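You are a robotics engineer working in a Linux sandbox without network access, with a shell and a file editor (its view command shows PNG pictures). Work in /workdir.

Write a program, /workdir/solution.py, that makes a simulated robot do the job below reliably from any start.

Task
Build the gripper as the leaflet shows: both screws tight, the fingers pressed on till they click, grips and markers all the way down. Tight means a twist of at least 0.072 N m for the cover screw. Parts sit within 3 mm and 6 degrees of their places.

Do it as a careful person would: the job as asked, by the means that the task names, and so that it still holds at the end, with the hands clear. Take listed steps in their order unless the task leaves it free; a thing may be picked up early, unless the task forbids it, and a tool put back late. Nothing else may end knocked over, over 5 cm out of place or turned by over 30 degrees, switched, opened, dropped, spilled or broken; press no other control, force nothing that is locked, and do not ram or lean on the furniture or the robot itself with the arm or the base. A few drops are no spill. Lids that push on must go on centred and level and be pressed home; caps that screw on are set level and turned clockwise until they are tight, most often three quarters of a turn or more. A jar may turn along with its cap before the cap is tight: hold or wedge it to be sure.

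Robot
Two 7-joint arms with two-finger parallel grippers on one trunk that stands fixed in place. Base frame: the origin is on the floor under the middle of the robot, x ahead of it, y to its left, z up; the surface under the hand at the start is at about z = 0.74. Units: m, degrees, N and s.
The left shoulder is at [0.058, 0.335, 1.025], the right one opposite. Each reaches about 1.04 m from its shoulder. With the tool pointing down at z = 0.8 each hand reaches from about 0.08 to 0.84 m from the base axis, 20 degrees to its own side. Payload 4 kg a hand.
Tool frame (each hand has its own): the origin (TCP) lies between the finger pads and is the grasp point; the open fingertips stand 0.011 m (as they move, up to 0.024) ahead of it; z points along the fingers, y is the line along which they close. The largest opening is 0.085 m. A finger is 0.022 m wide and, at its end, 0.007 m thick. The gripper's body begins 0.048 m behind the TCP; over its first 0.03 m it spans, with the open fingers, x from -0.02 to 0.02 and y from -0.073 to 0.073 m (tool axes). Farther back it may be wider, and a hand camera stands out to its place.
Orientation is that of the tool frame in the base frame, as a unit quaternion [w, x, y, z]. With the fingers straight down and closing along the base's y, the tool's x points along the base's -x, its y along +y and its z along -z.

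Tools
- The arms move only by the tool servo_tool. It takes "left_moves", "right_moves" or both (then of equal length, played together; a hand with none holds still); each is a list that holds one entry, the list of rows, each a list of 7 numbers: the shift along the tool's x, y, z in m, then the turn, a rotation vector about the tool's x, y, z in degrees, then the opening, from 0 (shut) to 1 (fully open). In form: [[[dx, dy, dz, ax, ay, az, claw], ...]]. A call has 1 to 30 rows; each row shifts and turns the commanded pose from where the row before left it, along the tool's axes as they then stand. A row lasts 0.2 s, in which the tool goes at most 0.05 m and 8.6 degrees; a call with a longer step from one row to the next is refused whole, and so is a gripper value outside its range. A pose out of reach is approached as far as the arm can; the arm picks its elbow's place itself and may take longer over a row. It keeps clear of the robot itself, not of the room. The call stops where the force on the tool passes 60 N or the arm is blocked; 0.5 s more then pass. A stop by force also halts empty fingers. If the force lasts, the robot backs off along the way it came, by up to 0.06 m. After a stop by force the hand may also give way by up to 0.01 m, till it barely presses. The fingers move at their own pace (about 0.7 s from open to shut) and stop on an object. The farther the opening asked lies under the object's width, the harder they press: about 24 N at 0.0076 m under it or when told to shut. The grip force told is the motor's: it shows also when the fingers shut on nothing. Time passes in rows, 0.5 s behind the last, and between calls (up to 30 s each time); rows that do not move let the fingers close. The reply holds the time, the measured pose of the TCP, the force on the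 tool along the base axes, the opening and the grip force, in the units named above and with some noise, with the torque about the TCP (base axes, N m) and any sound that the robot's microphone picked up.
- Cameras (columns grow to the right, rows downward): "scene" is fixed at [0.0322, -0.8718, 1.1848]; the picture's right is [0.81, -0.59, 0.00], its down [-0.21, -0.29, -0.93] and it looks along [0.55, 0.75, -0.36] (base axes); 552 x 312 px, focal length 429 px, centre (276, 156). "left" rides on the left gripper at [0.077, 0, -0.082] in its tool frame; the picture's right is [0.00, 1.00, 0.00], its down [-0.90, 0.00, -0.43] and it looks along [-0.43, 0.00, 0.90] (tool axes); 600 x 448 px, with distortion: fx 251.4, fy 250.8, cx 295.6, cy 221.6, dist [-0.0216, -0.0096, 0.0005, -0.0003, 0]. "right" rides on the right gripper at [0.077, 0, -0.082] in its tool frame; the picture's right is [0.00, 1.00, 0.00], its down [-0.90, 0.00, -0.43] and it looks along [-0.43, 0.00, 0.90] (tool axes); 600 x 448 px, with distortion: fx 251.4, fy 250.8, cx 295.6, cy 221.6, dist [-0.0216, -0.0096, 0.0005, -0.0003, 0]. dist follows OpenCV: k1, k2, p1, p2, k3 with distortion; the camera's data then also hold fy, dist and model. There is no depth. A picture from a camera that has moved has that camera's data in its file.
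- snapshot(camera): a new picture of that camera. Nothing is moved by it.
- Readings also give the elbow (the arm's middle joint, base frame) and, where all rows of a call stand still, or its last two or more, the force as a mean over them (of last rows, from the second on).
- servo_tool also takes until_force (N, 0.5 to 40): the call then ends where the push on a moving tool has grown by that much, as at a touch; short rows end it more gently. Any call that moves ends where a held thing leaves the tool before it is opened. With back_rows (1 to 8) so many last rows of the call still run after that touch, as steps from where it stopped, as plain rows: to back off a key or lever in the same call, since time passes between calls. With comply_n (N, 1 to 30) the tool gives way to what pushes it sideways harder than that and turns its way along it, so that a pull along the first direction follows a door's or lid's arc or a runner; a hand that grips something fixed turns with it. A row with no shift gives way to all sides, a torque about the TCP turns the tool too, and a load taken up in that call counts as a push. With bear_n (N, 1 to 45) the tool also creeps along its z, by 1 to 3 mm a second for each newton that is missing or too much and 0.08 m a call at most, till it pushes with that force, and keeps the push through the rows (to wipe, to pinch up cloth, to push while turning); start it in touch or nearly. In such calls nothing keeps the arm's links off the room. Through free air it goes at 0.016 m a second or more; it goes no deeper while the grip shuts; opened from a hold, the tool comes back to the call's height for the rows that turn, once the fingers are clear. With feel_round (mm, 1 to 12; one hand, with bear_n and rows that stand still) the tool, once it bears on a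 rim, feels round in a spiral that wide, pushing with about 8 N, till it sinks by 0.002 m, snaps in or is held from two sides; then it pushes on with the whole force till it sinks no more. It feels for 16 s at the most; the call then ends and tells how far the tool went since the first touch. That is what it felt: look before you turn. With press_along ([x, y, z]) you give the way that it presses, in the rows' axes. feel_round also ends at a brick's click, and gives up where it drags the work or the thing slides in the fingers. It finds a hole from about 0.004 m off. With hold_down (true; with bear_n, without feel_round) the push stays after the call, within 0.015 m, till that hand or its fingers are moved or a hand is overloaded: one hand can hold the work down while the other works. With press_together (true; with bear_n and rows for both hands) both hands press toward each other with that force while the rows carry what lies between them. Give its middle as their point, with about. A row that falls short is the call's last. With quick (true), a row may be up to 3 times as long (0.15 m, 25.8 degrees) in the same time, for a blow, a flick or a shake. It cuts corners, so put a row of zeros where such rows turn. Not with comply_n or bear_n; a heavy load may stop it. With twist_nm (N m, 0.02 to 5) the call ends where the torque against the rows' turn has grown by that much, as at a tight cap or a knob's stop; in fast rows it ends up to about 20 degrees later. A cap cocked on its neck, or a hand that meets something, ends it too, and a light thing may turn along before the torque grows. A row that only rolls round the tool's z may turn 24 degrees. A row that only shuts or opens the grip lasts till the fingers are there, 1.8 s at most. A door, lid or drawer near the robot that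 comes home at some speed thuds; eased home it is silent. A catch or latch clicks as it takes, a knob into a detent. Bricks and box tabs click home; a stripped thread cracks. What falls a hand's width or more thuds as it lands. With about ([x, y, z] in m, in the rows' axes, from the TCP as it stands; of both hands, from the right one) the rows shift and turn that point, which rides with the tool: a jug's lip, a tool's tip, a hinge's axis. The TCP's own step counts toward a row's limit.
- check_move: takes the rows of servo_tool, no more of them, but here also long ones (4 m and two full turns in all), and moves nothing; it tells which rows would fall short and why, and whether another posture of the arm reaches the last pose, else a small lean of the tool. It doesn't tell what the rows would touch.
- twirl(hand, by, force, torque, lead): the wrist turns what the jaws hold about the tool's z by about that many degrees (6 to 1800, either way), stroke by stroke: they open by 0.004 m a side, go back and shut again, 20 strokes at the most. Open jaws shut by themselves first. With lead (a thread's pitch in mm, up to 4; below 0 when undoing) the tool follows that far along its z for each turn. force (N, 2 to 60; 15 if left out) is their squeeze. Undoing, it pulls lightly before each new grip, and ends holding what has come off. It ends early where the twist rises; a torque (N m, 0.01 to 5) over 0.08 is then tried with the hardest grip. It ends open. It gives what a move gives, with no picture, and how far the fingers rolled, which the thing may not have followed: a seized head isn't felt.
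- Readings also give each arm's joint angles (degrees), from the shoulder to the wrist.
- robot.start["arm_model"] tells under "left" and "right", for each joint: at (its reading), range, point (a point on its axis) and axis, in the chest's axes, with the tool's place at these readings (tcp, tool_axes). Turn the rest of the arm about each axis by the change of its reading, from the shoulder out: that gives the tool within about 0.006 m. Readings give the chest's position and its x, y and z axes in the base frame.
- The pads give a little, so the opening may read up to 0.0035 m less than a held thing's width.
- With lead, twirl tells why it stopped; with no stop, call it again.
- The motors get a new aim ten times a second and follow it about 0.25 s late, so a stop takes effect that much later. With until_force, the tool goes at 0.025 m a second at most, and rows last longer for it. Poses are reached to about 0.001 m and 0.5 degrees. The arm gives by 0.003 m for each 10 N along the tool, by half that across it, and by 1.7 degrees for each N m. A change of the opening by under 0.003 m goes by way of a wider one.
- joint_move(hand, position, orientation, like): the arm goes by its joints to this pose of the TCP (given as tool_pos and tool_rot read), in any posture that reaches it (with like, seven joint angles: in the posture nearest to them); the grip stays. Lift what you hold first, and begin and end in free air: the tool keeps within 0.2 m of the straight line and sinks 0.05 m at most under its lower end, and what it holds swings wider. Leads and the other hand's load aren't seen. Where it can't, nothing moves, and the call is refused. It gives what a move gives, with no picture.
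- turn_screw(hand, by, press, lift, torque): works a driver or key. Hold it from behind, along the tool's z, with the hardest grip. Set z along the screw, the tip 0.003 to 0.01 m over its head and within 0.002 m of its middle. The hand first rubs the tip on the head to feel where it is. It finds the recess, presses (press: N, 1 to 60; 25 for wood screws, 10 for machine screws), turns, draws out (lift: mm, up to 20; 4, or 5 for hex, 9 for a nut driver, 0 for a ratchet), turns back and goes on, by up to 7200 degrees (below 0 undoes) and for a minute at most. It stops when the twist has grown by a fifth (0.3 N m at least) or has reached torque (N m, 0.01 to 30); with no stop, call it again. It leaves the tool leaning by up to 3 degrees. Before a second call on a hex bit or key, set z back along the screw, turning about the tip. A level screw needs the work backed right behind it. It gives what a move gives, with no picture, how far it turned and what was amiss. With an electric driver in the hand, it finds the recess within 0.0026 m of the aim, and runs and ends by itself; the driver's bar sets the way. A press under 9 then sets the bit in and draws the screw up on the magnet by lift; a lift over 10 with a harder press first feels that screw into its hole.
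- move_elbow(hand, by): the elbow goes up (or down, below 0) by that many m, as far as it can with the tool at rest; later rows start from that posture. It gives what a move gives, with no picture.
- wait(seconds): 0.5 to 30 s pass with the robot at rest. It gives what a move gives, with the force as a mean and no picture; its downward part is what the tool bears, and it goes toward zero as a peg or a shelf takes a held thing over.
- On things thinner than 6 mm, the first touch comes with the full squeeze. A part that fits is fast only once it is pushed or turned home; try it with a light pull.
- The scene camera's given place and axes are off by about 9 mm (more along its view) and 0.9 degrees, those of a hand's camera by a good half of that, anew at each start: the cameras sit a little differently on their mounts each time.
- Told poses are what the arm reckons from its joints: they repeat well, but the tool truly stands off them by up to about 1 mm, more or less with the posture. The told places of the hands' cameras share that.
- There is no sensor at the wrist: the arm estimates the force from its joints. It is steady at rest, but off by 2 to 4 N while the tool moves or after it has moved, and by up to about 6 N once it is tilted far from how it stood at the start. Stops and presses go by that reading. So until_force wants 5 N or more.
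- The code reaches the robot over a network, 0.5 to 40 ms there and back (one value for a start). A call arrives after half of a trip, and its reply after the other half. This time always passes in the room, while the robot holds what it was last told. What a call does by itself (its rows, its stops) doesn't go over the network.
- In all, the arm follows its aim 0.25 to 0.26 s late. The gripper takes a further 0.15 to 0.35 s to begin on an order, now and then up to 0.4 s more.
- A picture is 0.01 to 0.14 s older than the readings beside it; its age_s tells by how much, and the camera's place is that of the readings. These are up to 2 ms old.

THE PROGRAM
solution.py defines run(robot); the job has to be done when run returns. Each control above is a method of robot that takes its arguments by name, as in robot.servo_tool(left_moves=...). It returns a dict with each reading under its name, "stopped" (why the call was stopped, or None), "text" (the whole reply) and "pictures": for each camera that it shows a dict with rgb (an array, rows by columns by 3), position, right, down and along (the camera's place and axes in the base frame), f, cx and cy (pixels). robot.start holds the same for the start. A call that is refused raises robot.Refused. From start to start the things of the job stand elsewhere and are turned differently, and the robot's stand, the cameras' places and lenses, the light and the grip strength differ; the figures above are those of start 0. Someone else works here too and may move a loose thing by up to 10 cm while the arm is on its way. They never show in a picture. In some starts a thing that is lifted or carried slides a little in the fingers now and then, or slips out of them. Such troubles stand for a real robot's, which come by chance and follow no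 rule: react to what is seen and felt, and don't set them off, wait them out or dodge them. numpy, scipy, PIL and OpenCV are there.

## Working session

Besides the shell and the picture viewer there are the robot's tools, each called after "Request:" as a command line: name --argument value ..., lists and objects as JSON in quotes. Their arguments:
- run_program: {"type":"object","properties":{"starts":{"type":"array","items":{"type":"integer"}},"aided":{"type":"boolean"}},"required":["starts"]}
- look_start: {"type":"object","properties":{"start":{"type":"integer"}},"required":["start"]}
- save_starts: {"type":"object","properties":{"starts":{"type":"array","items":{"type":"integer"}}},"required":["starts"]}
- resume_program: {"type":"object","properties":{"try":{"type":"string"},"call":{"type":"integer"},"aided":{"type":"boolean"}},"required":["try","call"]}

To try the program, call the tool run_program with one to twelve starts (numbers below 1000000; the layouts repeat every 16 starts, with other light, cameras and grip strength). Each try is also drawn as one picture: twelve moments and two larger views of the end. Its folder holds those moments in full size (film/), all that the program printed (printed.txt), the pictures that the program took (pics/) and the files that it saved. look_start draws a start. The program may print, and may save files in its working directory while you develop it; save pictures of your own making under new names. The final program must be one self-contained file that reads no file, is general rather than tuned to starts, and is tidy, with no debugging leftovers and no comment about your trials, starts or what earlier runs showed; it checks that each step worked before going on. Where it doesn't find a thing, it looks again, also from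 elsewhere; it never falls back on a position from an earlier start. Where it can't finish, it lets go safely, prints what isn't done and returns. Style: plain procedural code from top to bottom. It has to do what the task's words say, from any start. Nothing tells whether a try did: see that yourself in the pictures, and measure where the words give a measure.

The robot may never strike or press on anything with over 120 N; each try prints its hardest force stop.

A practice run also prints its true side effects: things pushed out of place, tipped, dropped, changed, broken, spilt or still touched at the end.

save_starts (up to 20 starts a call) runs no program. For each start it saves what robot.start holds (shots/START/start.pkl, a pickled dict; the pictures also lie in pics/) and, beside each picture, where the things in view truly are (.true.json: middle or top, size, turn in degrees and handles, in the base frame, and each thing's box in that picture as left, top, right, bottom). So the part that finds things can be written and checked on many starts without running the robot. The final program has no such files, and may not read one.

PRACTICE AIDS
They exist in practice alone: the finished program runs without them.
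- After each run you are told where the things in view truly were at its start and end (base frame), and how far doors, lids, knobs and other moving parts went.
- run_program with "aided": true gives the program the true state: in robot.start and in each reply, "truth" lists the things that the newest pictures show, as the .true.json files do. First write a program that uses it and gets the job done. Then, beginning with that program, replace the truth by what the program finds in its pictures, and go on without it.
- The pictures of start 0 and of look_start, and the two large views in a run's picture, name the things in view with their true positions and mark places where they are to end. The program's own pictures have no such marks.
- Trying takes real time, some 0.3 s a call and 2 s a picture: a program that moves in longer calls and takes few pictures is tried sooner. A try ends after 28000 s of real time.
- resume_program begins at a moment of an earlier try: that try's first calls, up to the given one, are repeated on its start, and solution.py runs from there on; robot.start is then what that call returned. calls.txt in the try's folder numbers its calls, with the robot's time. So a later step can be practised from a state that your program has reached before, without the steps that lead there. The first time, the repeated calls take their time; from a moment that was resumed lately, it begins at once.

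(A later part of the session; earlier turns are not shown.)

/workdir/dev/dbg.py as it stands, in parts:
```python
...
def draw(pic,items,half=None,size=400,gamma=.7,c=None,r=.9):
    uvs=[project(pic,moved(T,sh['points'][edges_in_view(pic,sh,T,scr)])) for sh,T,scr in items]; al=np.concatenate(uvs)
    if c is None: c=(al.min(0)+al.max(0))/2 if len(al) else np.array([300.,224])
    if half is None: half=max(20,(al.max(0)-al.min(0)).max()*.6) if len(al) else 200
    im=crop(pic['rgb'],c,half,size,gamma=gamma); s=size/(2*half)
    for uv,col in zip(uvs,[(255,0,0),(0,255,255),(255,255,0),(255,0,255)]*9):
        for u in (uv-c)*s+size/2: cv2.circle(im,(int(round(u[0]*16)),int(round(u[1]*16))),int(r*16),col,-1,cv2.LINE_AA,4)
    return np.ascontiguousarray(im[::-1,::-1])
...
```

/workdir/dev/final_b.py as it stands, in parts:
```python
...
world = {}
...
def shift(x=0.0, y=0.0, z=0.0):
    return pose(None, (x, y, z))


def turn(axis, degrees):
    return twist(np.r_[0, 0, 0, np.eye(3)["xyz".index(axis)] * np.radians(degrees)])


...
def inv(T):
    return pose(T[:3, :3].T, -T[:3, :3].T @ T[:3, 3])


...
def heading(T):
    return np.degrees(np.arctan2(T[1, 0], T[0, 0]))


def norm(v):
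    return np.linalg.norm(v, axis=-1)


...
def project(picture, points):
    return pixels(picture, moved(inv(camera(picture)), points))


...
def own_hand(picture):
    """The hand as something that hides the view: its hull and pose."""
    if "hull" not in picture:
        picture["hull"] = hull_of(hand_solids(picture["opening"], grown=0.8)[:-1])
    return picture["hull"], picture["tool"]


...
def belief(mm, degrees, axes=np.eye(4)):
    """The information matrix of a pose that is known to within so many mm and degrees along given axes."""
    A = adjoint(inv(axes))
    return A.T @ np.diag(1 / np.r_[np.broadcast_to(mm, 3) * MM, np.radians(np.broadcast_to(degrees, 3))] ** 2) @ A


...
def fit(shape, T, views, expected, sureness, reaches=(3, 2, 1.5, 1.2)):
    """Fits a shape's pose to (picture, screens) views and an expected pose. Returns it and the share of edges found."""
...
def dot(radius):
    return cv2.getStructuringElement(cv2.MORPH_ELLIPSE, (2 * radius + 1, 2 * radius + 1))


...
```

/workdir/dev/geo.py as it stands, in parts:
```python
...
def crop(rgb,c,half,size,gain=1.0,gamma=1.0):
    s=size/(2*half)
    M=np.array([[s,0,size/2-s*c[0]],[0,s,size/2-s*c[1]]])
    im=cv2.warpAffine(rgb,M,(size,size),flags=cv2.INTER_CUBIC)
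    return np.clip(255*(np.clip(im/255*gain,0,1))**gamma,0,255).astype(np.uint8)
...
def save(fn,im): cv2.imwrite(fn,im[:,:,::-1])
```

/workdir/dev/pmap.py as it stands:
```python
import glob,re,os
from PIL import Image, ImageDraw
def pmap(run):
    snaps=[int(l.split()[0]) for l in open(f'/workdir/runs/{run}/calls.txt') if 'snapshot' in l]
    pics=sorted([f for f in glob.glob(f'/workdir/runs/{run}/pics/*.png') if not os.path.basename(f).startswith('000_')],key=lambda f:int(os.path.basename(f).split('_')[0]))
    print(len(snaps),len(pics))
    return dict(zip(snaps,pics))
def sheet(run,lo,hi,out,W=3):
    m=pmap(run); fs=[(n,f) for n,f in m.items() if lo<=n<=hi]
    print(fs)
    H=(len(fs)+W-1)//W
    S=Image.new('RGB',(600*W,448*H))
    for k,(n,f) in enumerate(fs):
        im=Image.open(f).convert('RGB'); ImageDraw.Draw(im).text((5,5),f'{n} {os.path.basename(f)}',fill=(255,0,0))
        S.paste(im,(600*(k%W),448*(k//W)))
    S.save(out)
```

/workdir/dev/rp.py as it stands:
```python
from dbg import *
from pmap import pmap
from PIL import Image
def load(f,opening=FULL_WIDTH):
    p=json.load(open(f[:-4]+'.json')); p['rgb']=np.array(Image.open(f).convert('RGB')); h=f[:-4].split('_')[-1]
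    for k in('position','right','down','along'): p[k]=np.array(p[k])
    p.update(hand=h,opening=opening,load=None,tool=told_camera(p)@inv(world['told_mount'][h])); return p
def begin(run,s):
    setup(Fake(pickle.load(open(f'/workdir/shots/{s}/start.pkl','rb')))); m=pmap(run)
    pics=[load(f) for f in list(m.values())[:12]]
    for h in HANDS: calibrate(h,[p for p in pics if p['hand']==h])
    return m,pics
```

View /workdir/runs/055_start48/film.png

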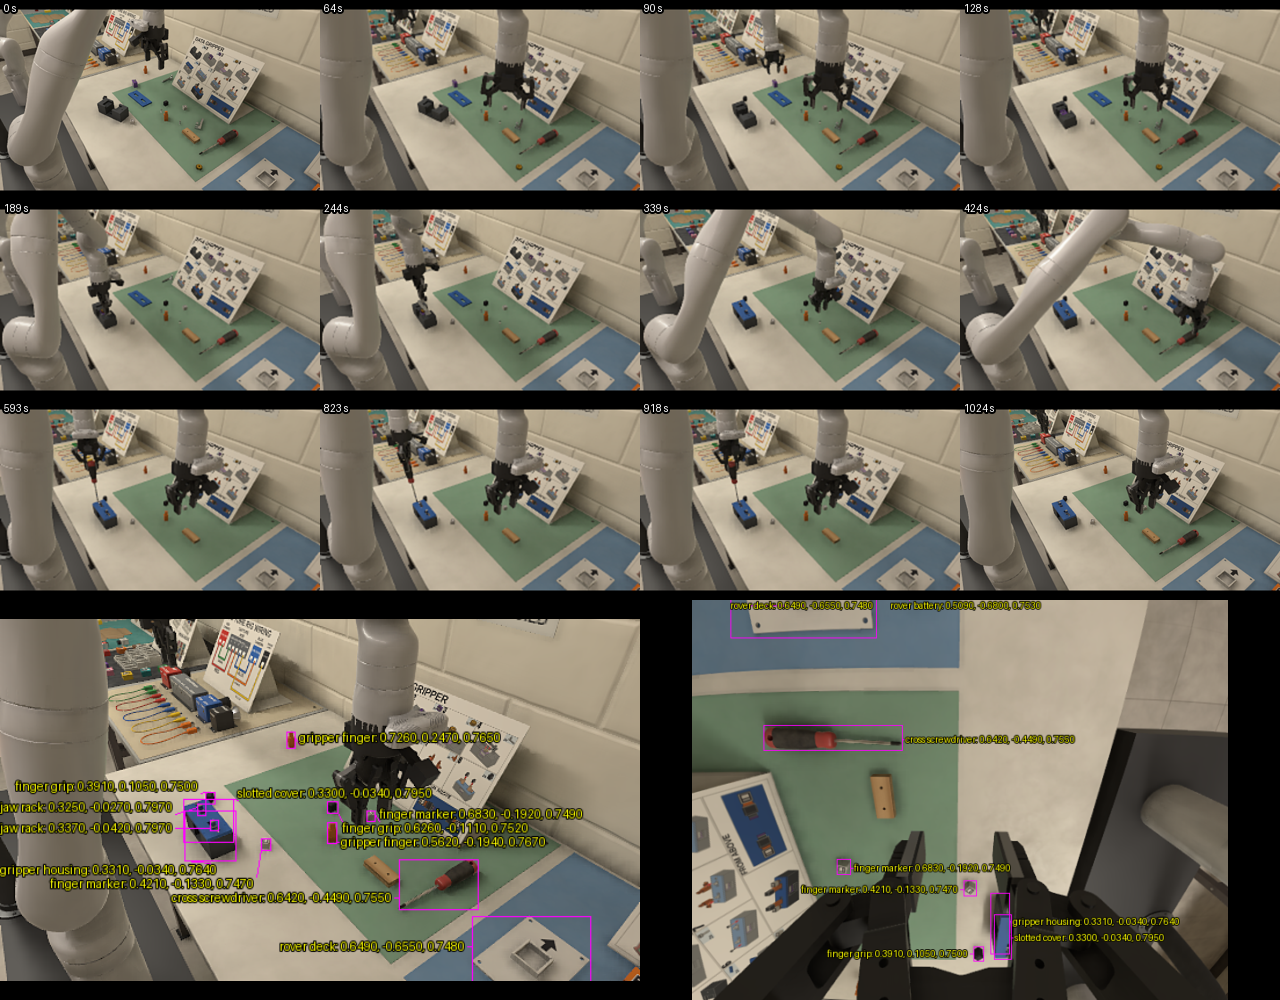

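View /workdir/runs/055_start49/film.png

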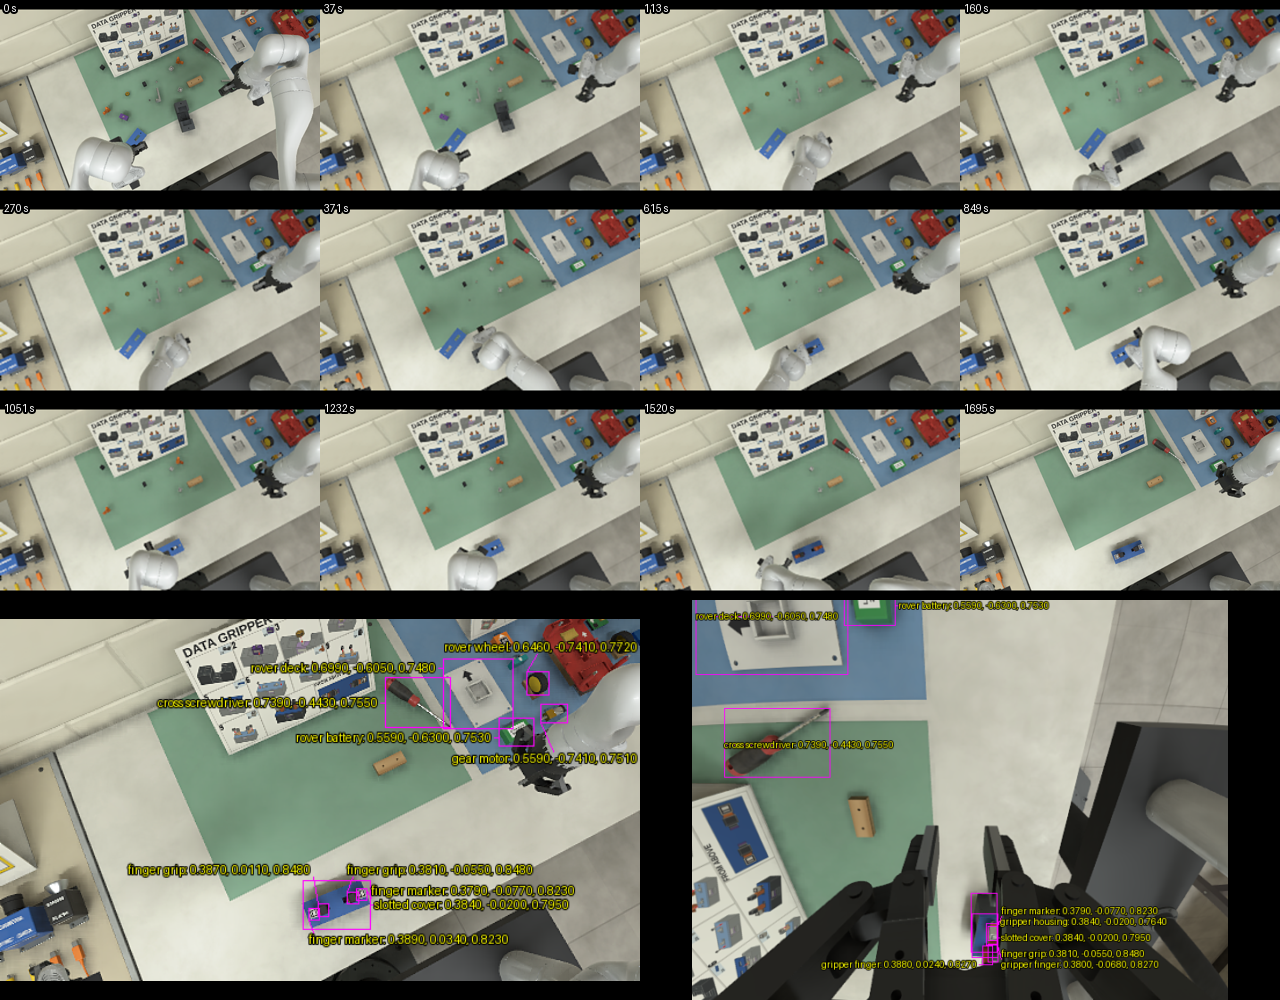

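```bash
cd /workdir/dev; timeout 100 python - <<'E'
from pmap import *
import numpy as np, json
m=pmap('055_start48')
ns=[336,339,342,344,473,476,479,481,499,502,505,507]
S=Image.new('RGB',(4*450,3*450))
for k,n in enumerate(ns):
    im=Image.open(m[n]).convert('RGB').crop((250,125,340,215)).resize((450,450),Image.BICUBIC); ImageDraw.Draw(im).text((5,5),str(n),fill=(255,0,0)); S.paste(im,(450*(k%4),450*(k//4)))
    j=json.load(open(m[n][:-4]+'.json')); print(n,j['position'],j['right'],j['along'])
S.save('../v/z48.png')
E
grep -n "PRESS\b.*=\|FIRM.*=\|TIGHT.*=\|COVER_TOP =" ../src/a_geom.py
```

```text
86 86
336 [0.3925, 0.0245, 1.1059] [0.0001, -1.0, 0.0042] [-0.4312, -0.0038, -0.9023]
339 [0.3946, 0.0275, 1.0649] [0.0087, -0.9997, 0.0243] [-0.4607, -0.0256, -0.8872]
342 [0.3951, 0.0282, 1.0784] [0.0081, -0.9996, 0.0296] [-0.4539, -0.0301, -0.8906]
344 [0.234, 0.0217, 1.0784] [-0.0058, 0.9997, 0.0216] [0.4547, 0.0218, -0.8904]
473 [0.2429, 0.0618, 1.1063] [0.4972, 0.8672, 0.0279] [0.4077, -0.205, -0.8899]
476 [0.2439, 0.0566, 1.0654] [0.5049, 0.8605, 0.0667] [0.4047, -0.1679, -0.8989]
479 [0.2449, 0.0598, 1.0786] [0.5049, 0.8613, 0.0576] [0.4066, -0.1785, -0.896]
481 [0.3845, -0.0108, 1.0783] [-0.5083, -0.8595, 0.0536] [-0.4046, 0.1834, -0.8959]
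499 [0.2497, -0.019, 1.1055] [-0.4901, 0.87, 0.0542] [0.3632, 0.2604, -0.8946]
502 [0.2497, -0.0196, 1.064] [-0.5038, 0.8605, 0.0762] [0.3562, 0.2873, -0.8892]
505 [0.2472, -0.0211, 1.0762] [-0.5045, 0.8594, 0.0836] [0.365, 0.2999, -0.8814]
507 [0.3803, 0.0712, 1.0763] [0.5019, -0.862, 0.0715] [-0.3674, -0.2872, -0.8846]
15:COVER_TOP = 60.4 * MM
17:PRESS = 8
18:FIRM, TIGHT = 0.14, 0.33  # twists on a screw that may be, and that surely are, more than the noise in the readings
```

View /workdir/v/z48.png

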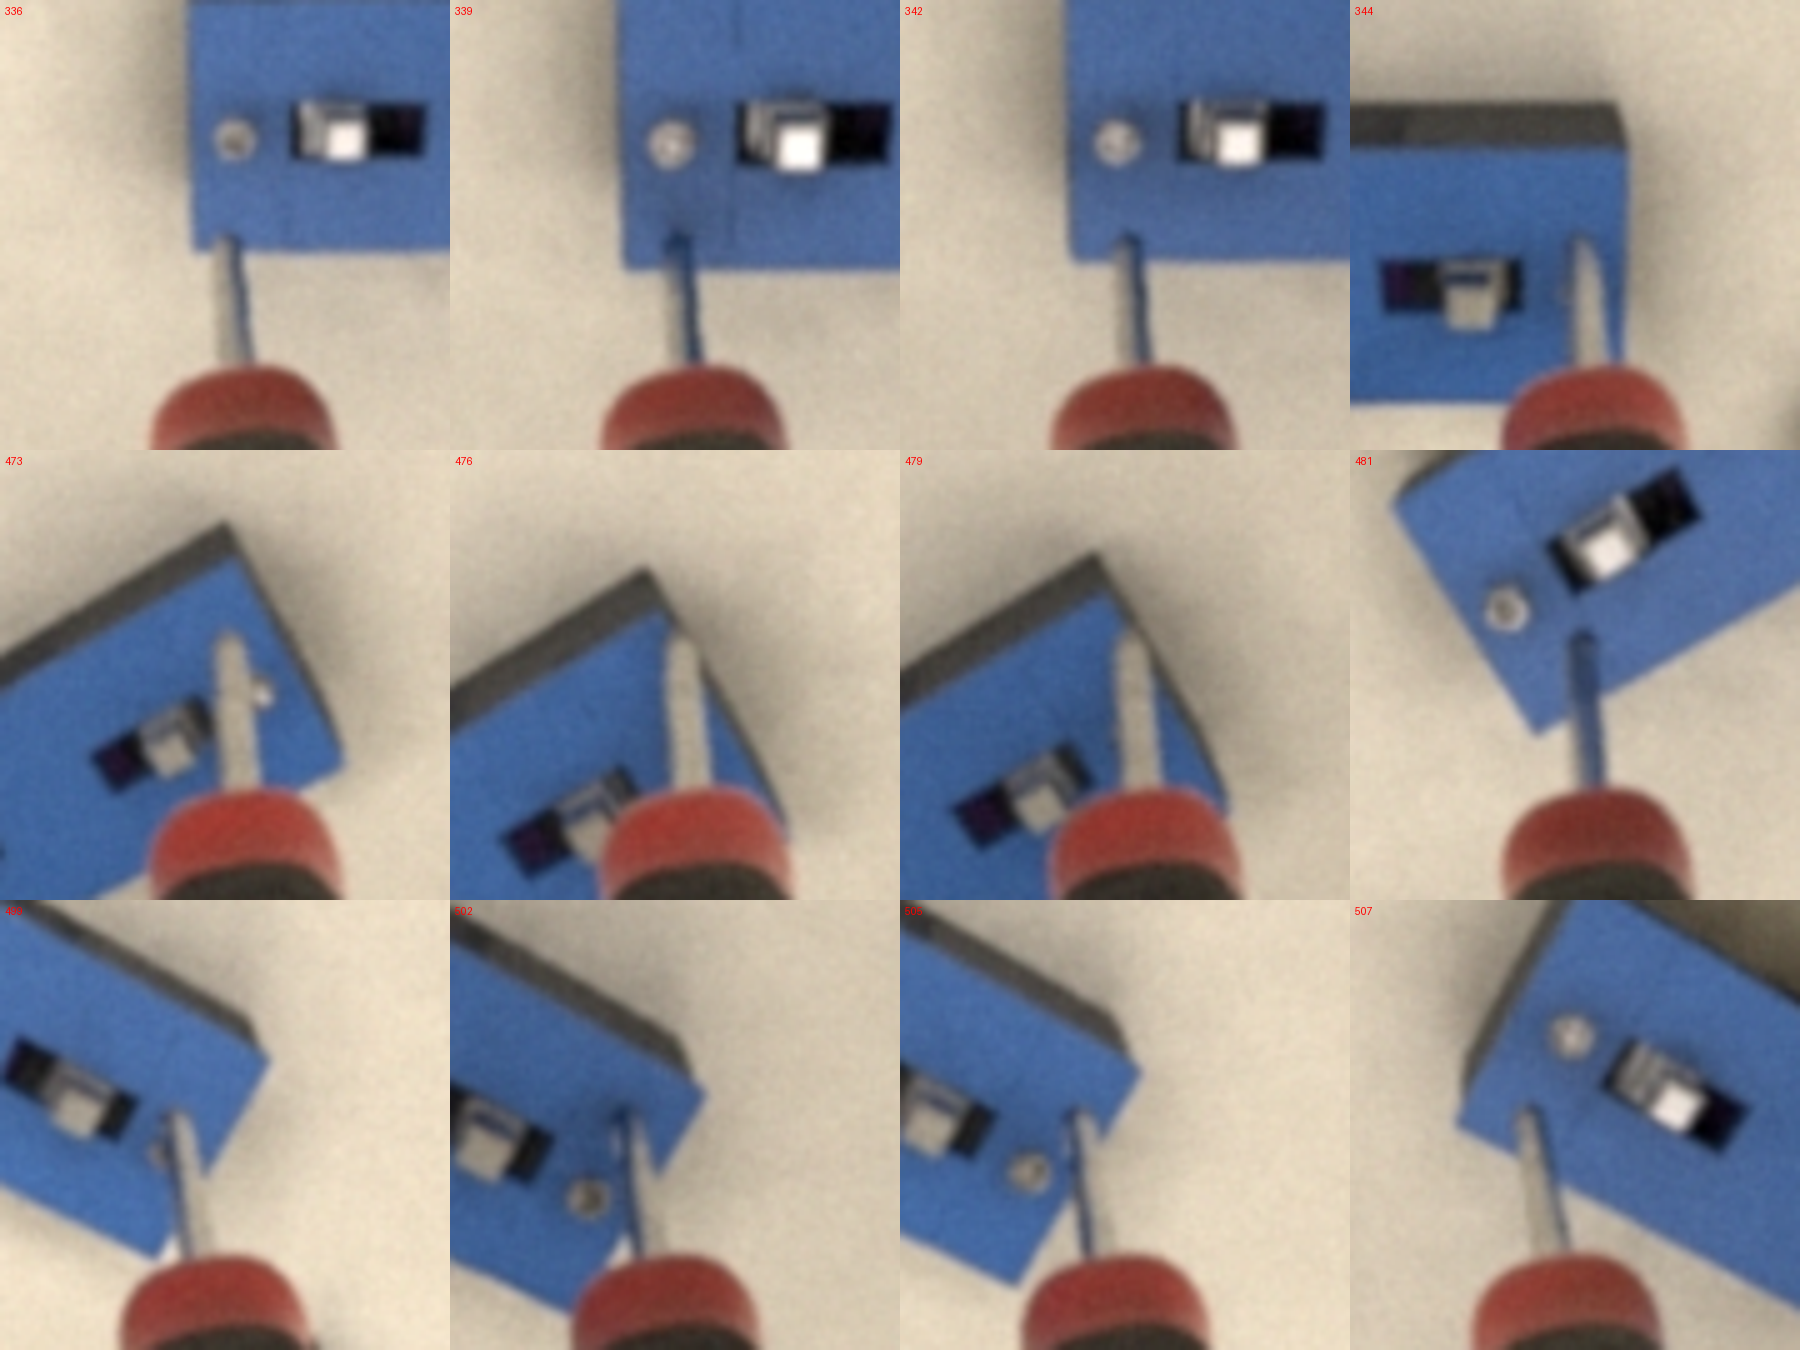

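```bash
cd /workdir/dev; cat > t_tip.py <<'E'
from rp import *
def tipfit(hand,pictures,expected):
    sh,pads=world['shapes']['screwdriver'],shift(z=.02)
    views=[(dict(p,tool=np.eye(4)),[(own_hand(p)[0],np.eye(4))]) for p in pictures]
    starts=[pads@turn('x',a)@turn('y',b)@inv(pads)@expected for a in (0,-.55,.55,-1.1,1.1) for b in (0,-.8,.8,-1.6,1.6)]
    fits=[fit(sh,T,views,T,belief((3,3,.1),(1,1,.3))) for T in starts]
    T,s=max(fits,key=lambda r:r[1]-4*norm(r[0][:3,3]-expected[:3,3]))
    return T,s,sorted({(round(s,2),*np.round((T[:2,3]-expected[:2,3])*1e3).tolist()) for T,s in fits},reverse=True)[:4],views
run,s=sys.argv[1],int(sys.argv[2])
m,_=begin(run,s); ns=list(m); tiles=[]
J={n:json.load(open(m[n][:-4]+'.json')) for n in ns}
for a,b in zip(ns,ns[1:]):
    if b-a==2 and 1.06<J[a]['position'][2]<1.095 and abs(J[a]['position'][2]-J[b]['position'][2])<.003 and np.dot(J[a]['right'],J[b]['right'])<-.95:
        p,q=load(m[a],.029),load(m[b],.029); A,B=p['tool'],q['tool']; h=p['hand']
        c=(A[:3,3]+B[:3,3])/2; c[2]=.7385+.0687+.005
        E=inv(A)@shift(*c)@turn('z',heading(A)+90)
        t0=time.time(); T,sup,alts,views=tipfit(h,[p,q],E)
        print(run,a,'tip',(E[:3,3]*1e3).round(1),'shift',((T-E)[:3,3]*1e3).round(1),round(sup,2),alts,'%.1fs'%(time.time()-t0),flush=True)
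        sh=world['shapes']['screwdriver']; cc=project(views[0][0],T[:3,3])+[0,17]
        tiles.append(np.hstack([draw(v,[(sh,X,scr)],size=220,half=30,c=cc,r=.7) for X in (E,T) for v,scr in views]))
cv2.imwrite(f'../v/tip{s}.png',np.vstack(tiles)[...,::-1])
E
python - <<'E'
import shutil,os
print(os.listdir('/workdir/shots')[:50])
E
```

```text
['3', '33', '8', '5', '9', '2', '11', '13', '6', '14', '7', '0', '10', '15', '32', '12', '4', '1', '34']
```

Request:
save_starts --starts '[48,49]'

```text
shots/48: start.pkl, pics/000_scene.true.json, pics/000_right.true.json, pics/000_left.true.json
shots/49: start.pkl, pics/000_scene.true.json, pics/000_right.true.json, pics/000_left.true.json
```

```bash
cd /workdir/dev; (timeout 80 python t_tip.py 055_start48 48; timeout 60 python t_tip.py 053_start32 32) > /tmp/t1.txt 2>&1 & (timeout 80 python t_tip.py 055_start49 49;  timeout 60 python t_tip.py 053_start33 33) > /tmp/t2.txt 2>&1; wait; cat /tmp/t1.txt /tmp/t2.txt; python -c "
import cv2,numpy as np
r=lambda s:cv2.imread(f'/workdir/v/tip{s}.png')
a=np.vstack([r(48),r(32)]);b=np.vstack([r(49),r(33)]);h=max(len(a),len(b))
P=lambda x:np.pad(x,((0,h-len(x)),(0,8),(0,0)))
cv2.imwrite('/workdir/v/tips.png',np.hstack([P(a),P(b)]))"
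```

```text
86 86
055_start48 342 tip [  3.9  -4.8 187. ] shift [-2.8  2.1  0.1] 0.44 [(np.float32(0.44), -3.0, 2.0), (np.float32(0.43), 1.0, 0.0), (np.float32(0.42), 2.0, 0.0), (np.float32(0.42), 1.0, 2.0)] 0.4s
055_start48 479 tip [  2.5 -10.1 186. ] shift [-0.9  1.3  0.1] 0.29 [(np.float32(0.29), 3.0, 1.0), (np.float32(0.29), -1.0, 1.0), (np.float32(0.28), 2.0, 1.0), (np.float32(0.27), 6.0, 2.0)] 0.4s
055_start48 505 tip [  7.2 -15.3 185.5] shift [1.  1.4 0.1] 0.48 [(np.float32(0.48), 1.0, 1.0), (np.float32(0.47), 1.0, 1.0), (np.float32(0.46), -1.0, 4.0), (np.float32(0.46), -2.0, 1.0)] 0.4s
186 186
053_start32 315 tip [  3.1  -4.5 189.2] shift [ 0.2 -0.4 -0. ] 0.54 [(np.float32(0.54), 0.0, -0.0), (np.float32(0.52), 0.0, -0.0), (np.float32(0.51), -3.0, 1.0), (np.float32(0.5), 2.0, -0.0)] 0.4s
053_start32 408 tip [  4.2  -1.3 189.4] shift [-1.1  0.   0. ] 0.56 [(np.float32(0.56), -1.0, 0.0), (np.float32(0.56), -2.0, -0.0), (np.float32(0.54), -4.0, 0.0), (np.float32(0.5), -1.0, 0.0)] 0.4s
184 184
055_start49 468 tip [ -1.   -3.4 186.1] shift [ 2.8 -0.4  0. ] 0.53 [(np.float32(0.53), 3.0, -0.0), (np.float32(0.51), -0.0, -1.0), (np.float32(0.49), 1.0, -0.0), (np.float32(0.48), -0.0, -1.0)] 0.4s
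055_start49 558 tip [ -0.1  -2.1 186.5] shift [0.7 0.3 0. ] 0.52 [(np.float32(0.52), 1.0, 0.0), (np.float32(0.51), -2.0, 0.0), (np.float32(0.51), -3.0, 0.0), (np.float32(0.5), 1.0, 1.0)] 0.4s
055_start49 646 tip [  1.6  -2.  190.9] shift [ 0.6  0.5 -0. ] 0.55 [(np.float32(0.55), 1.0, 0.0), (np.float32(0.55), 0.0, 1.0), (np.float32(0.52), 1.0, 1.0), (np.float32(0.52), 1.0, 0.0)] 0.4s
378 378
053_start33 351 tip [  4.2   0.6 186.4] shift [ 2.4 -1.  -0.1] 0.45 [(np.float32(0.45), 2.0, -1.0), (np.float32(0.44), 2.0, -2.0), (np.float32(0.43), 3.0, -1.0), (np.float32(0.42), 2.0, -2.0)] 0.4s
053_start33 441 tip [  7.6   0.7 185.5] shift [ 0.7 -0.8 -0.1] 0.35 [(np.float32(0.36), 3.0, -2.0), (np.float32(0.35), 1.0, -1.0), (np.float32(0.34), 3.0, -3.0), (np.float32(0.34), 2.0, -1.0)] 0.4s
```

View /workdir/v/tips.png

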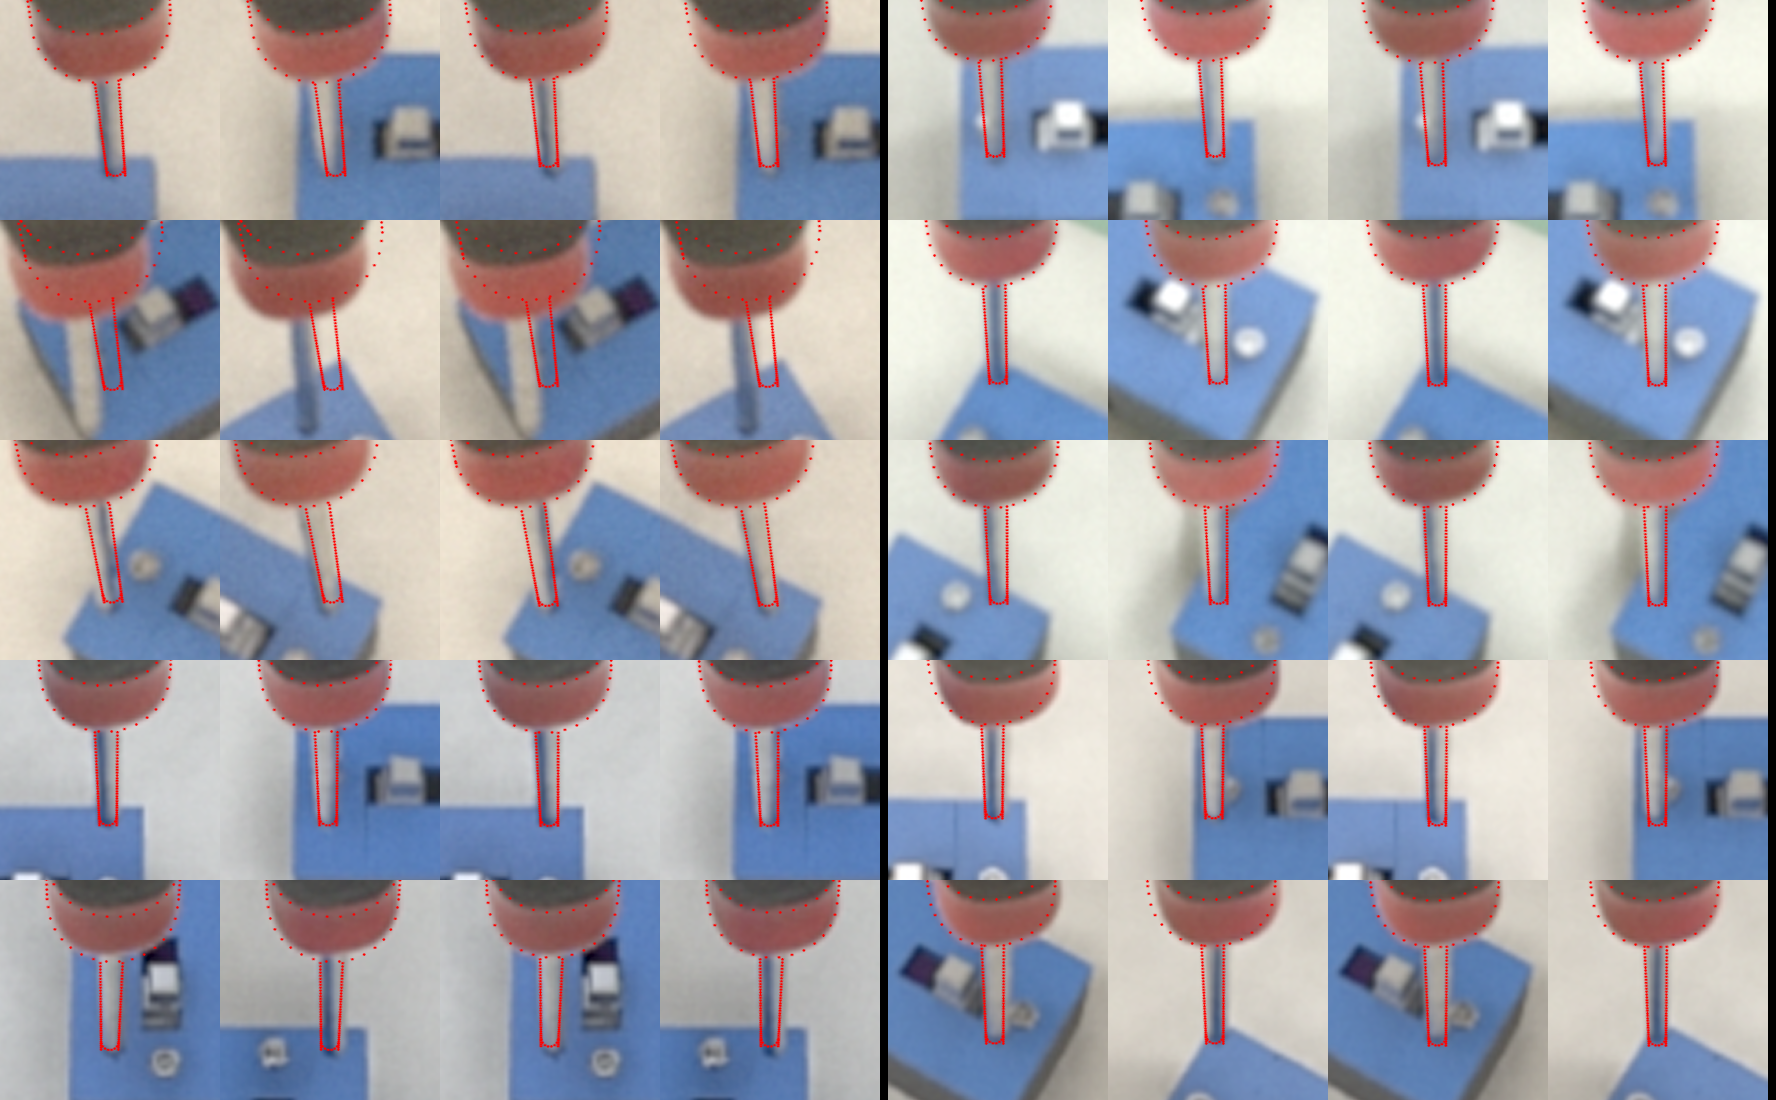

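```bash
cd /workdir; grep -n "say(" dev/src_052/i_drive.py | cut -c1-220; for r in 052_start29 052_start30 050_start28; do echo $r; ls runs/$r | tr '\n' ' '; grep -h -i "stroke\|drive\|tip" runs/$r/log*.txt runs/$r/printed.txt 2>/dev/null | cut -c1-130 | head -44; done; grep -n "screwdriver=" -B6 -A3 src/c_shapes.py | cut -c1-170
```

```text
73:    say("roll", hand, degrees)
104:    say("error", error * 1e3)
116:    say("along", work, T, support)
154:    say("tight", tight, height, twist_on(hand) - np.median(slack))
052_start29
calls.txt ck_0026.pkl ck_0069.pkl ck_0095.pkl ck_0134.pkl ck_0203.pkl ck_0234.pkl ck_0252.pkl ck_0294.pkl ck_0329.pkl ck_0516.pkl ck_0613.pkl ck_0632.pkl ck_0672.pkl ck_0712.pkl ck_0742.pkl ck_0793.pkl ck_0834.pkl ck_0874.pkl film film.png log.txt p pics printed.txt solution.py 26 found screwdriver [(np.float64(0.55), array([ 0.657, -0.302,  0.752]), 87)]
329 ========= drive  t 543.4 cpu 219 MB 302
331 confirm screwdriver sup 0.53 d -0.68 0.11 1.10 -0.13 0.20 1.11 | at 557.19 -289.12 747.27 5.31 86.97 -5.63
334 between screwdriver sup 0.54 d -1.46 0.33 -0.16 0.05 0.23 0.05 | at 557.00 -288.76 748.72 5.40 87.20 -5.62
344 hold screwdriver sup 0.47 d -0.02 -0.12 -0.72 0.54 0.24 -0.01 | at 138.59 -0.12 20.53 0.41 -92.67 -0.45
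346 offered screwdriver sup 0.39 d 3.08 1.53 2.51 0.73 -0.88 0.11 | at 418.49 -181.17 975.49 -66.36 66.80 70.13
353 hold screwdriver sup 0.50 d 2.88 -3.91 -1.26 1.37 0.68 0.01 | at 3.36 -3.91 183.18 -127.00 126.96 2.39
356 tip screwdriver sup 0.51 d -0.20 1.20 0.03 -0.33 -0.21 0.01 | at 3.22 -2.83 188.20 -127.07 127.02 1.80
358 roll 0 t 596 q7 -37 tip [59.36 17.07 73.59] F [0.5, 2.2, -2.4] Tz -0.17 []
360 roll 180 t 604 q7 128 tip [59.37 15.6  72.94] F [-0.8, 0.0, -1.5] Tz 0.11 []
364 roll -270 t 615 q7 -122 tip [ 5.824e+01 -4.000e-02  7.245e+01] F [-0.8, 2.0, -0.6] Tz 0.01 []
369 roll 270 t 627 q7 125 tip [59.44 -1.93 68.15] F [0.2, 1.1, 8.2] Tz -0.06 []
371 roll -270 t 636 q7 -128 tip [59.45 -0.24 69.85] F [-0.6, 2.1, -2.1] Tz -0.08 []
374 roll 270 t 647 q7 119 tip [59.8  -1.68 67.56] F [-0.5, -1.5, 6.9] Tz 0.02 []
376 roll -270 t 655 q7 -134 tip [60.99 -0.68 69.18] F [-0.5, 2.2, -1.7] Tz 0.04 []
382 roll 270 t 669 q7 114 tip [59.88 -1.67 66.86] F [-0.5, 2.0, 9.1] Tz -0.03 []
384 roll -270 t 678 q7 -139 tip [60.46 -0.88 70.96] F [-0.9, 0.6, -2.1] Tz 0.07 []
389 roll 270 t 690 q7 109 tip [59.96 -2.19 66.35] F [-0.2, -0.1, 6.4] Tz -0.08 []
391 roll -270 t 698 q7 -144 tip [59.88 -0.25 71.16] F [-0.1, 1.7, -1.7] Tz 0.03 []
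394 roll 270 t 709 q7 104 tip [59.97 -1.82 69.95] F [-1.1, 1.9, 5.3] Tz 0.06 []
396 roll -270 t 718 q7 -148 tip [59.85 -1.87 70.67] F [0.9, 1.0, -2.9] Tz 0.05 []
403 roll 270 t 733 q7 101 tip [53.38 -6.82 64.8 ] F [-0.3, -0.9, 7.3] Tz -0.01 []
405 roll -270 t 741 q7 -150 tip [59.26 -4.21 68.76] F [-0.9, 1.3, -1.5] Tz -0.09 []
409 roll 25 t 747 q7 -128 tip [59.82  1.31 64.48] F [-1.9, 2.2, 7.5] Tz 0.01 []
410 roll 25 t 749 q7 -104 tip [61.11  2.91 64.48] F [-1.0, 2.5, 7.1] Tz 0.02 []
411 roll 25 t 750 q7 -80 tip [63.71  3.83 64.59] F [-3.0, 3.1, 7.6] Tz 0.1 []
412 roll 25 t 752 q7 -57 tip [65.59  2.23 64.69] F [-1.4, 3.1, 5.8] Tz 0.0 []
413 roll 25 t 753 q7 -34 tip [66.35  0.09 64.4 ] F [-1.9, 3.7, 5.9] Tz 0.08 []
414 roll 25 t 755 q7 -11 tip [64.72 -2.99 64.69] F [-0.3, 4.7, 7.7] Tz 0.13 []
415 roll 25 t 757 q7 12 tip [63.94 -4.92 64.59] F [1.6, 2.1, 8.8] Tz 0.03 []
416 roll 25 t 758 q7 34 tip [61.33 -5.85 64.68] F [1.8, 1.5, 7.4] Tz 0.07 []
417 roll 25 t 760 q7 56 tip [60.36 -7.56 64.7 ] F [1.7, 2.5, 9.9] Tz -0.05 []
418 roll 25 t 762 q7 78 tip [57.73 -5.99 64.87] F [0.2, 3.3, 5.3] Tz 0.0 []
419 roll -180 t 767 q7 -88 tip [ 5.956e+01 -7.000e-02  7.027e+01] F [0.3, 1.3, -0.1] Tz -0.07 []
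422 roll 25 t 772 q7 -64 tip [58.8   0.83 68.46] F [-1.4, 1.0, 6.3] Tz -0.01 []
423 roll 25 t 774 q7 -41 tip [59.01  1.24 68.56] F [-2.1, 1.0, 8.1] Tz 0.04 []
424 roll 25 t 776 q7 -18 tip [58.32  0.77 67.56] F [-0.1, 1.4, 7.0] Tz 0.04 []
425 roll 25 t 777 q7 5 tip [58.96  1.81 67.37] F [0.1, 0.7, 8.5] Tz 0.02 []
426 roll 25 t 779 q7 28 tip [58.86  2.02 67.36] F [-1.9, 0.6, 5.6] Tz -0.06 []
427 roll 25 t 780 q7 50 tip [58.97  2.34 67.17] F [-3.8, 0.0, 7.9] Tz -0.04 []
428 roll 25 t 782 q7 72 tip [59.9   2.07 66.98] F [-2.9, 1.2, 7.0] Tz 0.04 []
429 roll 25 t 784 q7 93 tip [60.85  1.55 67.28] F [-2.2, 0.1, 8.2] Tz 0.02 []
430 roll 25 t 785 q7 115 tip [60.28 -0.52 66.96] F [-1.2, 2.4, 7.3] Tz 0.05 []
431 roll 25 t 787 q7 136 tip [59.63 -0.1  66.77] F [-1.1, 1.6, 6.8] Tz 0.02 []
052_start30
calls.txt ck_0028.pkl ck_0088.pkl ck_0116.pkl ck_0141.pkl ck_0170.pkl ck_0196.pkl ck_0214.pkl ck_0251.pkl ck_0284.pkl ck_0446.pkl ck_0558.pkl ck_0576.pkl ck_0614.pkl ck_0705.pkl ck_0751.pkl ck_0802.pkl ck_0837.pkl ck_0865.pkl film film.png log.txt p pics printed.txt solution.py 28 found screwdriver [(np.float64(0.59), array([ 0.734, -0.361,  0.753]), 87)]
284 ========= drive  t 410.3 cpu 112 MB 296
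287 confirm screwdriver sup 0.67 d -0.76 0.42 -1.55 0.01 -0.08 0.08 | at 632.60 -342.34 747.23 7.94 86.11 -8.30
290 between screwdriver sup 0.53 d -1.76 -0.14 -0.96 -0.01 0.23 0.31 | at 631.52 -342.28 748.92 8.19 86.32 -8.03
299 TROUBLE the screwdriver slipped out of the fingers @ insist drive aim_driver hold_driver hand_over meet travel play
307 found screwdriver [(np.float64(0.46), array([ 0.745, -0.359,  0.753]), 87)]
309 confirm screwdriver sup 0.60 d -0.34 -0.07 -0.77 0.11 0.01 -0.63 | at 643.01 -344.84 746.36 6.16 86.09 -6.65
312 between screwdriver sup 0.54 d -2.70 0.03 -1.64 0.02 0.54 0.10 | at 641.22 -344.54 748.95 6.29 86.62 -6.57
322 hold screwdriver sup 0.57 d 1.47 0.26 -1.67 0.06 0.05 0.06 | at 131.85 0.26 -39.98 0.09 -67.92 0.02
324 offered screwdriver sup 0.22 d 2.30 2.06 -0.04 0.56 -0.55 -0.03 | at 416.83 -257.12 974.42 -66.08 66.38 70.38
333 hold screwdriver sup 0.45 d -1.73 -0.53 0.77 0.21 -0.31 -0.01 | at -1.10 -0.53 184.42 -127.06 127.08 0.01
336 tip screwdriver sup 0.47 d 1.18 0.18 0.02 -0.05 -0.14 -0.01 | at 0.10 -0.34 180.45 -127.01 127.05 -0.20
338 roll 0 t 503 q7 -40 tip [59.7  16.68 73.59] F [1.3, -0.7, -1.4] Tz 0.01 []
340 roll 180 t 510 q7 126 tip [60.5  15.81 73.3 ] F [1.7, -0.1, -1.3] Tz -0.03 []
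344 roll -270 t 521 q7 -126 tip [61.04 -0.39 72.4 ] F [1.6, -1.1, -1.1] Tz -0.11 []
351 roll 270 t 536 q7 122 tip [59.02  0.91 68.5 ] F [1.2, 1.0, 8.2] Tz -0.3 []
353 roll -270 t 544 q7 -130 tip [58.38  0.82 71.19] F [1.6, 0.1, -1.2] Tz 0.01 []
357 roll 270 t 556 q7 117 tip [58.92  0.16 68.21] F [0.4, -1.2, 7.0] Tz -0.13 []
359 roll -270 t 564 q7 -134 tip [59.79 -0.12 70.09] F [0.1, -0.6, -2.3] Tz 0.01 []
362 roll 270 t 574 q7 112 tip [59.12 -0.2  67.49] F [0.8, 0.7, 8.8] Tz 0.03 []
364 roll -270 t 583 q7 -138 tip [59.91  0.59 69.7 ] F [1.1, -1.1, -2.7] Tz -0.03 []
367 roll 270 t 593 q7 109 tip [59.37 -0.16 66.89] F [1.5, 1.7, 7.3] Tz -0.17 []
369 roll -270 t 602 q7 -141 tip [59.82  0.89 70.2 ] F [1.7, -2.2, -2.4] Tz -0.09 []
373 roll 270 t 613 q7 106 tip [ 5.879e+01 -4.000e-02  6.630e+01] F [0.1, 0.3, 7.8] Tz -0.19 []
375 roll -270 t 621 q7 -144 tip [59.27  1.96 70.6 ] F [2.2, 0.2, -0.1] Tz 0.0 []
378 roll 270 t 632 q7 103 tip [58.86  0.7  65.8 ] F [-0.1, -0.1, 8.3] Tz -0.11 []
380 roll -270 t 640 q7 -147 tip [59.3   0.94 70.49] F [1.0, -0.2, -3.8] Tz 0.07 []
384 roll 25 t 645 q7 -125 tip [59.79 -0.36 65.3 ] F [-0.6, 1.6, 7.2] Tz 0.0 []
385 roll 25 t 647 q7 -102 tip [59.44 -0.72 65.52] F [-0.2, -0.3, 7.6] Tz 0.08 []
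386 roll 25 t 648 q7 -79 tip [59.69 -1.05 65.42] F [0.5, -0.5, 8.4] Tz -0.12 []
387 roll 25 t 650 q7 -55 tip [59.34 -1.04 65.41] F [-0.5, -0.8, 6.7] Tz 0.12 []
388 roll 25 t 652 q7 -32 tip [59.03 -0.84 65.3 ] F [-0.4, -1.0, 6.1] Tz -0.03 []
389 roll 25 t 653 q7 -8 tip [58.73 -1.16 65.3 ] F [0.3, -0.2, 7.4] Tz 0.04 []
390 roll 25 t 655 q7 14 tip [58.4  -0.96 65.2 ] F [1.0, -1.0, 7.0] Tz -0.23 []
391 roll 25 t 656 q7 37 tip [58.55 -0.61 65.29] F [-0.8, -1.3, 7.9] Tz -0.06 []
392 roll 25 t 658 q7 60 tip [58.37 -0.57 65.19] F [0.4, -1.6, 6.2] Tz 0.06 []
393 roll 25 t 659 q7 82 tip [58.69 -0.12 64.99] F [-0.5, 2.2, 7.2] Tz -0.08 []
394 roll -180 t 665 q7 -86 tip [59.67  1.17 70.31] F [1.5, -0.9, -1.2] Tz 0.0 []
398 roll 25 t 671 q7 -62 tip [59.26 -1.32 65.01] F [0.5, -0.6, 8.0] Tz -0.09 []
399 roll 25 t 672 q7 -39 tip [59.29 -1.23 64.81] F [1.5, -1.1, 7.2] Tz 0.02 []
400 roll 25 t 674 q7 -16 tip [58.94 -1.28 64.91] F [-0.1, -0.8, 6.7] Tz 0.05 []
401 roll 25 t 675 q7 8 tip [58.49 -1.34 65.01] F [1.4, -1.4, 8.1] Tz -0.01 []
402 roll 25 t 677 q7 30 tip [58.52 -1.12 65.01] F [1.6, -2.0, 7.6] Tz 0.05 []
403 roll 25 t 678 q7 53 tip [58.75 -0.58 64.61] F [1.8, -1.0, 7.5] Tz -0.1 []
050_start28
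calls.txt ck_0027.pkl ck_0073.pkl ck_0100.pkl ck_0142.pkl ck_0215.pkl ck_0243.pkl ck_0261.pkl ck_0292.pkl ck_0352.pkl ck_0465.pkl ck_0580.pkl ck_0596.pkl ck_0627.pkl ck_0671.pkl ck_0699.pkl ck_0749.pkl ck_0796.pkl ck_0831.pkl film film.png log.txt p pics printed.txt solution.py 27 found screwdriver [(np.float64(0.57), array([ 0.627, -0.416,  0.753]), 87), (np.float64(0.19), array([0.547, 0.481, 0.751]), 87
352 ========= drive  t 530.7 cpu 257 MB 301
354 confirm screwdriver sup 0.60 d -0.69 -1.48 0.44 -0.51 -0.07 0.50 | at 534.05 -457.03 747.77 -17.49 85.40 18.67
357 between screwdriver sup 0.55 d -1.54 -0.37 -0.15 -0.16 0.36 0.45 | at 533.98 -457.46 749.29 -17.37 85.82 19.11
363 hold screwdriver sup 0.55 d 0.65 0.12 -0.10 -1.68 -0.11 0.02 | at 138.93 0.12 19.76 -1.28 -92.84 1.37
365 offered screwdriver sup 0.27 d -0.06 1.98 2.01 0.79 0.22 -0.01 | at 416.80 -252.89 976.82 -65.51 68.46 71.48
372 hold screwdriver sup 0.45 d 4.74 -2.49 -0.74 0.85 1.39 0.01 | at 5.40 -2.49 184.06 126.91 -126.88 -2.70
375 tip screwdriver sup 0.61 d -1.61 -0.68 0.05 0.17 0.38 -0.01 | at 3.92 -3.24 188.74 126.78 -126.78 -3.31
377 roll 0 t 579 q7 -35 tip [60.27 17.61 73.52] F [-0.2, -0.6, -2.4] Tz 0.01 []
379 roll 180 t 587 q7 127 tip [60.42 16.89 74.42] F [-0.3, 0.7, -3.5] Tz 0.16 []
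383 roll -270 t 598 q7 -122 tip [59.5   1.87 72.96] F [0.1, -1.1, -2.3] Tz 0.15 []
387 roll 270 t 610 q7 45 tip [59.53 -0.24 64.94] F [-0.2, 0.5, -0.2] Tz 0.14 []
388 roll 25 t 612 q7 67 tip [59.49  0.43 64.85] F [-0.8, 0.3, 7.2] Tz 0.2 []
389 roll 25 t 614 q7 89 tip [59.31  0.46 64.84] F [-0.5, -0.3, 7.0] Tz 0.3 []
391 roll 14 t 617 q7 102 tip [59.21  0.67 64.84] F [-1.2, -0.7, 6.6] Tz 0.31 []
393 roll 14 t 620 q7 115 tip [59.31  0.59 64.74] F [-2.6, 1.2, 8.8] Tz 0.26 []
395 roll 14 t 624 q7 127 tip [59.16  0.6  64.64] F [-1.4, 1.3, 8.0] Tz 0.19 []
397 roll -270 t 632 q7 -121 tip [59.82  0.5  70.06] F [0.2, 1.0, -1.4] Tz 0.2 []
400 roll 270 t 644 q7 122 tip [59.1   0.1  64.35] F [0.2, 0.5, 7.3] Tz 0.2 []
402 roll -270 t 652 q7 -126 tip [60.89  0.13 70.35] F [0.9, -0.3, -2.2] Tz 0.1 []
405 roll 270 t 664 q7 117 tip [60.31  0.15 66.47] F [-1.4, 0.9, 6.3] Tz 0.26 []
407 roll -270 t 673 q7 -131 tip [59.74  0.36 70.25] F [0.2, 0.0, -1.7] Tz 0.35 []
410 roll 270 t 685 q7 113 tip [60.68  0.38 65.95] F [-1.6, 0.5, 6.1] Tz 0.28 []
412 roll -270 t 694 q7 -135 tip [59.07  0.27 71.56] F [0.8, -0.3, -2.3] Tz 0.0 []
416 roll 270 t 706 q7 108 tip [60.22  0.27 65.17] F [-0.3, 0.3, 6.6] Tz 0.34 []
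418 roll -270 t 714 q7 -139 tip [60.65  0.4  70.83] F [-0.5, 0.2, -0.8] Tz 0.24 []
422 roll 270 t 729 q7 105 tip [59.83 -0.54 64.67] F [0.8, 0.1, 7.7] Tz 0.2 []
424 roll -270 t 738 q7 -142 tip [5.975e+01 6.000e-02 7.076e+01] F [1.4, -0.9, -0.6] Tz 0.18 []
426 roll 25 t 742 q7 -117 tip [ 5.989e+01 -1.000e-02  6.474e+01] F [-1.1, 0.3, 8.2] Tz 0.24 []
427 roll 25 t 743 q7 -93 tip [60.34  0.09 64.54] F [-1.3, -0.1, 6.8] Tz 0.14 []
428 roll 25 t 745 q7 -70 tip [60.21 -0.25 64.54] F [-1.0, 0.5, 6.8] Tz 0.2 []
429 roll 25 t 746 q7 -47 tip [60.13 -0.38 64.44] F [0.4, 1.9, 7.8] Tz 0.38 []
431 roll 14 t 750 q7 -34 tip [60.15 -0.49 64.35] F [-0.4, 1.6, 6.5] Tz 0.17 []
432 roll 25 t 751 q7 -12 tip [59.85 -0.87 64.55] F [-0.3, -0.2, 6.7] Tz 0.19 []
433 roll 25 t 753 q7 10 tip [59.51 -0.75 64.35] F [-0.2, 0.0, 7.7] Tz 0.12 []
434 roll 25 t 754 q7 32 tip [59.19 -0.89 64.34] F [0.2, -0.3, 7.8] Tz 0.3 []
435 roll 25 t 756 q7 53 tip [59.49 -0.74 64.36] F [0.2, -0.4, 6.8] Tz 0.23 []
436 roll 25 t 758 q7 75 tip [59.2  -0.77 64.16] F [0.2, -0.2, 7.5] Tz 0.17 []
437 roll 25 t 759 q7 97 tip [59.2  -0.48 64.06] F [0.2, 1.0, 6.4] Tz 0.12 []
439 roll -270 t 768 q7 -151 tip [60.29  0.14 70.75] F [0.6, -0.7, -1.5] Tz 0.17 []
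442 roll 25 t 772 q7 -126 tip [59.75 -0.17 64.14] F [-0.2, -0.2, 0.6] Tz 0.23 []
443 roll 25 t 774 q7 -102 tip [59.66 -0.23 63.95] F [-1.2, -0.3, 8.6] Tz 0.25 []
444 roll 25 t 776 q7 -78 tip [59.89 -0.26 64.05] F [-0.6, 0.7, 8.3] Tz 0.21 []
445 roll 25 t 777 q7 -55 tip [60.5  -0.35 63.85] F [-1.2, 1.4, 7.2] Tz 0.24 []
144-    profile = (((0, 0.8), (5, 2.5), (102, 2.5)),
145-               ((102, 9.5), (107, 12.6), (125.5, 11.8), (150, 15.6), (190, 15.6), (199.5, 12.6), (204, 7)))
146-    return dict(
147-        leaflet=dict(shape_of([prism(np.array([[0, 0], [195, 0], [153, 265]]), -210, 210)[:, [0, 2, 1]]],
148-                              [moved(page, ring(rect(22.5, 78.5, -195, -57.5), 0.1))], 4),
149-                     probes=moved(page, ring([(v, u) for v in (32, 69) for u in (-126, -66, -186, -96, -156)], 0))),
150:        screwdriver=dict(shape_of([np.r_[girth(*a), girth(*b)] for piece in profile for a, b in zip(piece, piece[1:])],
151-                                  [girth(14, 2.5), girth(125.5, 11.8), girth(190, 15.6)], 2),
152-                         probes=np.concatenate([ring([(0, -5), (0, 5)], z) for z in (157, 117, 195, 137, 177)])),
153-        block=shape_of([box(-40, 40, -15.75, 15.75, 0.5, 14.5)], step=1.5),
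```

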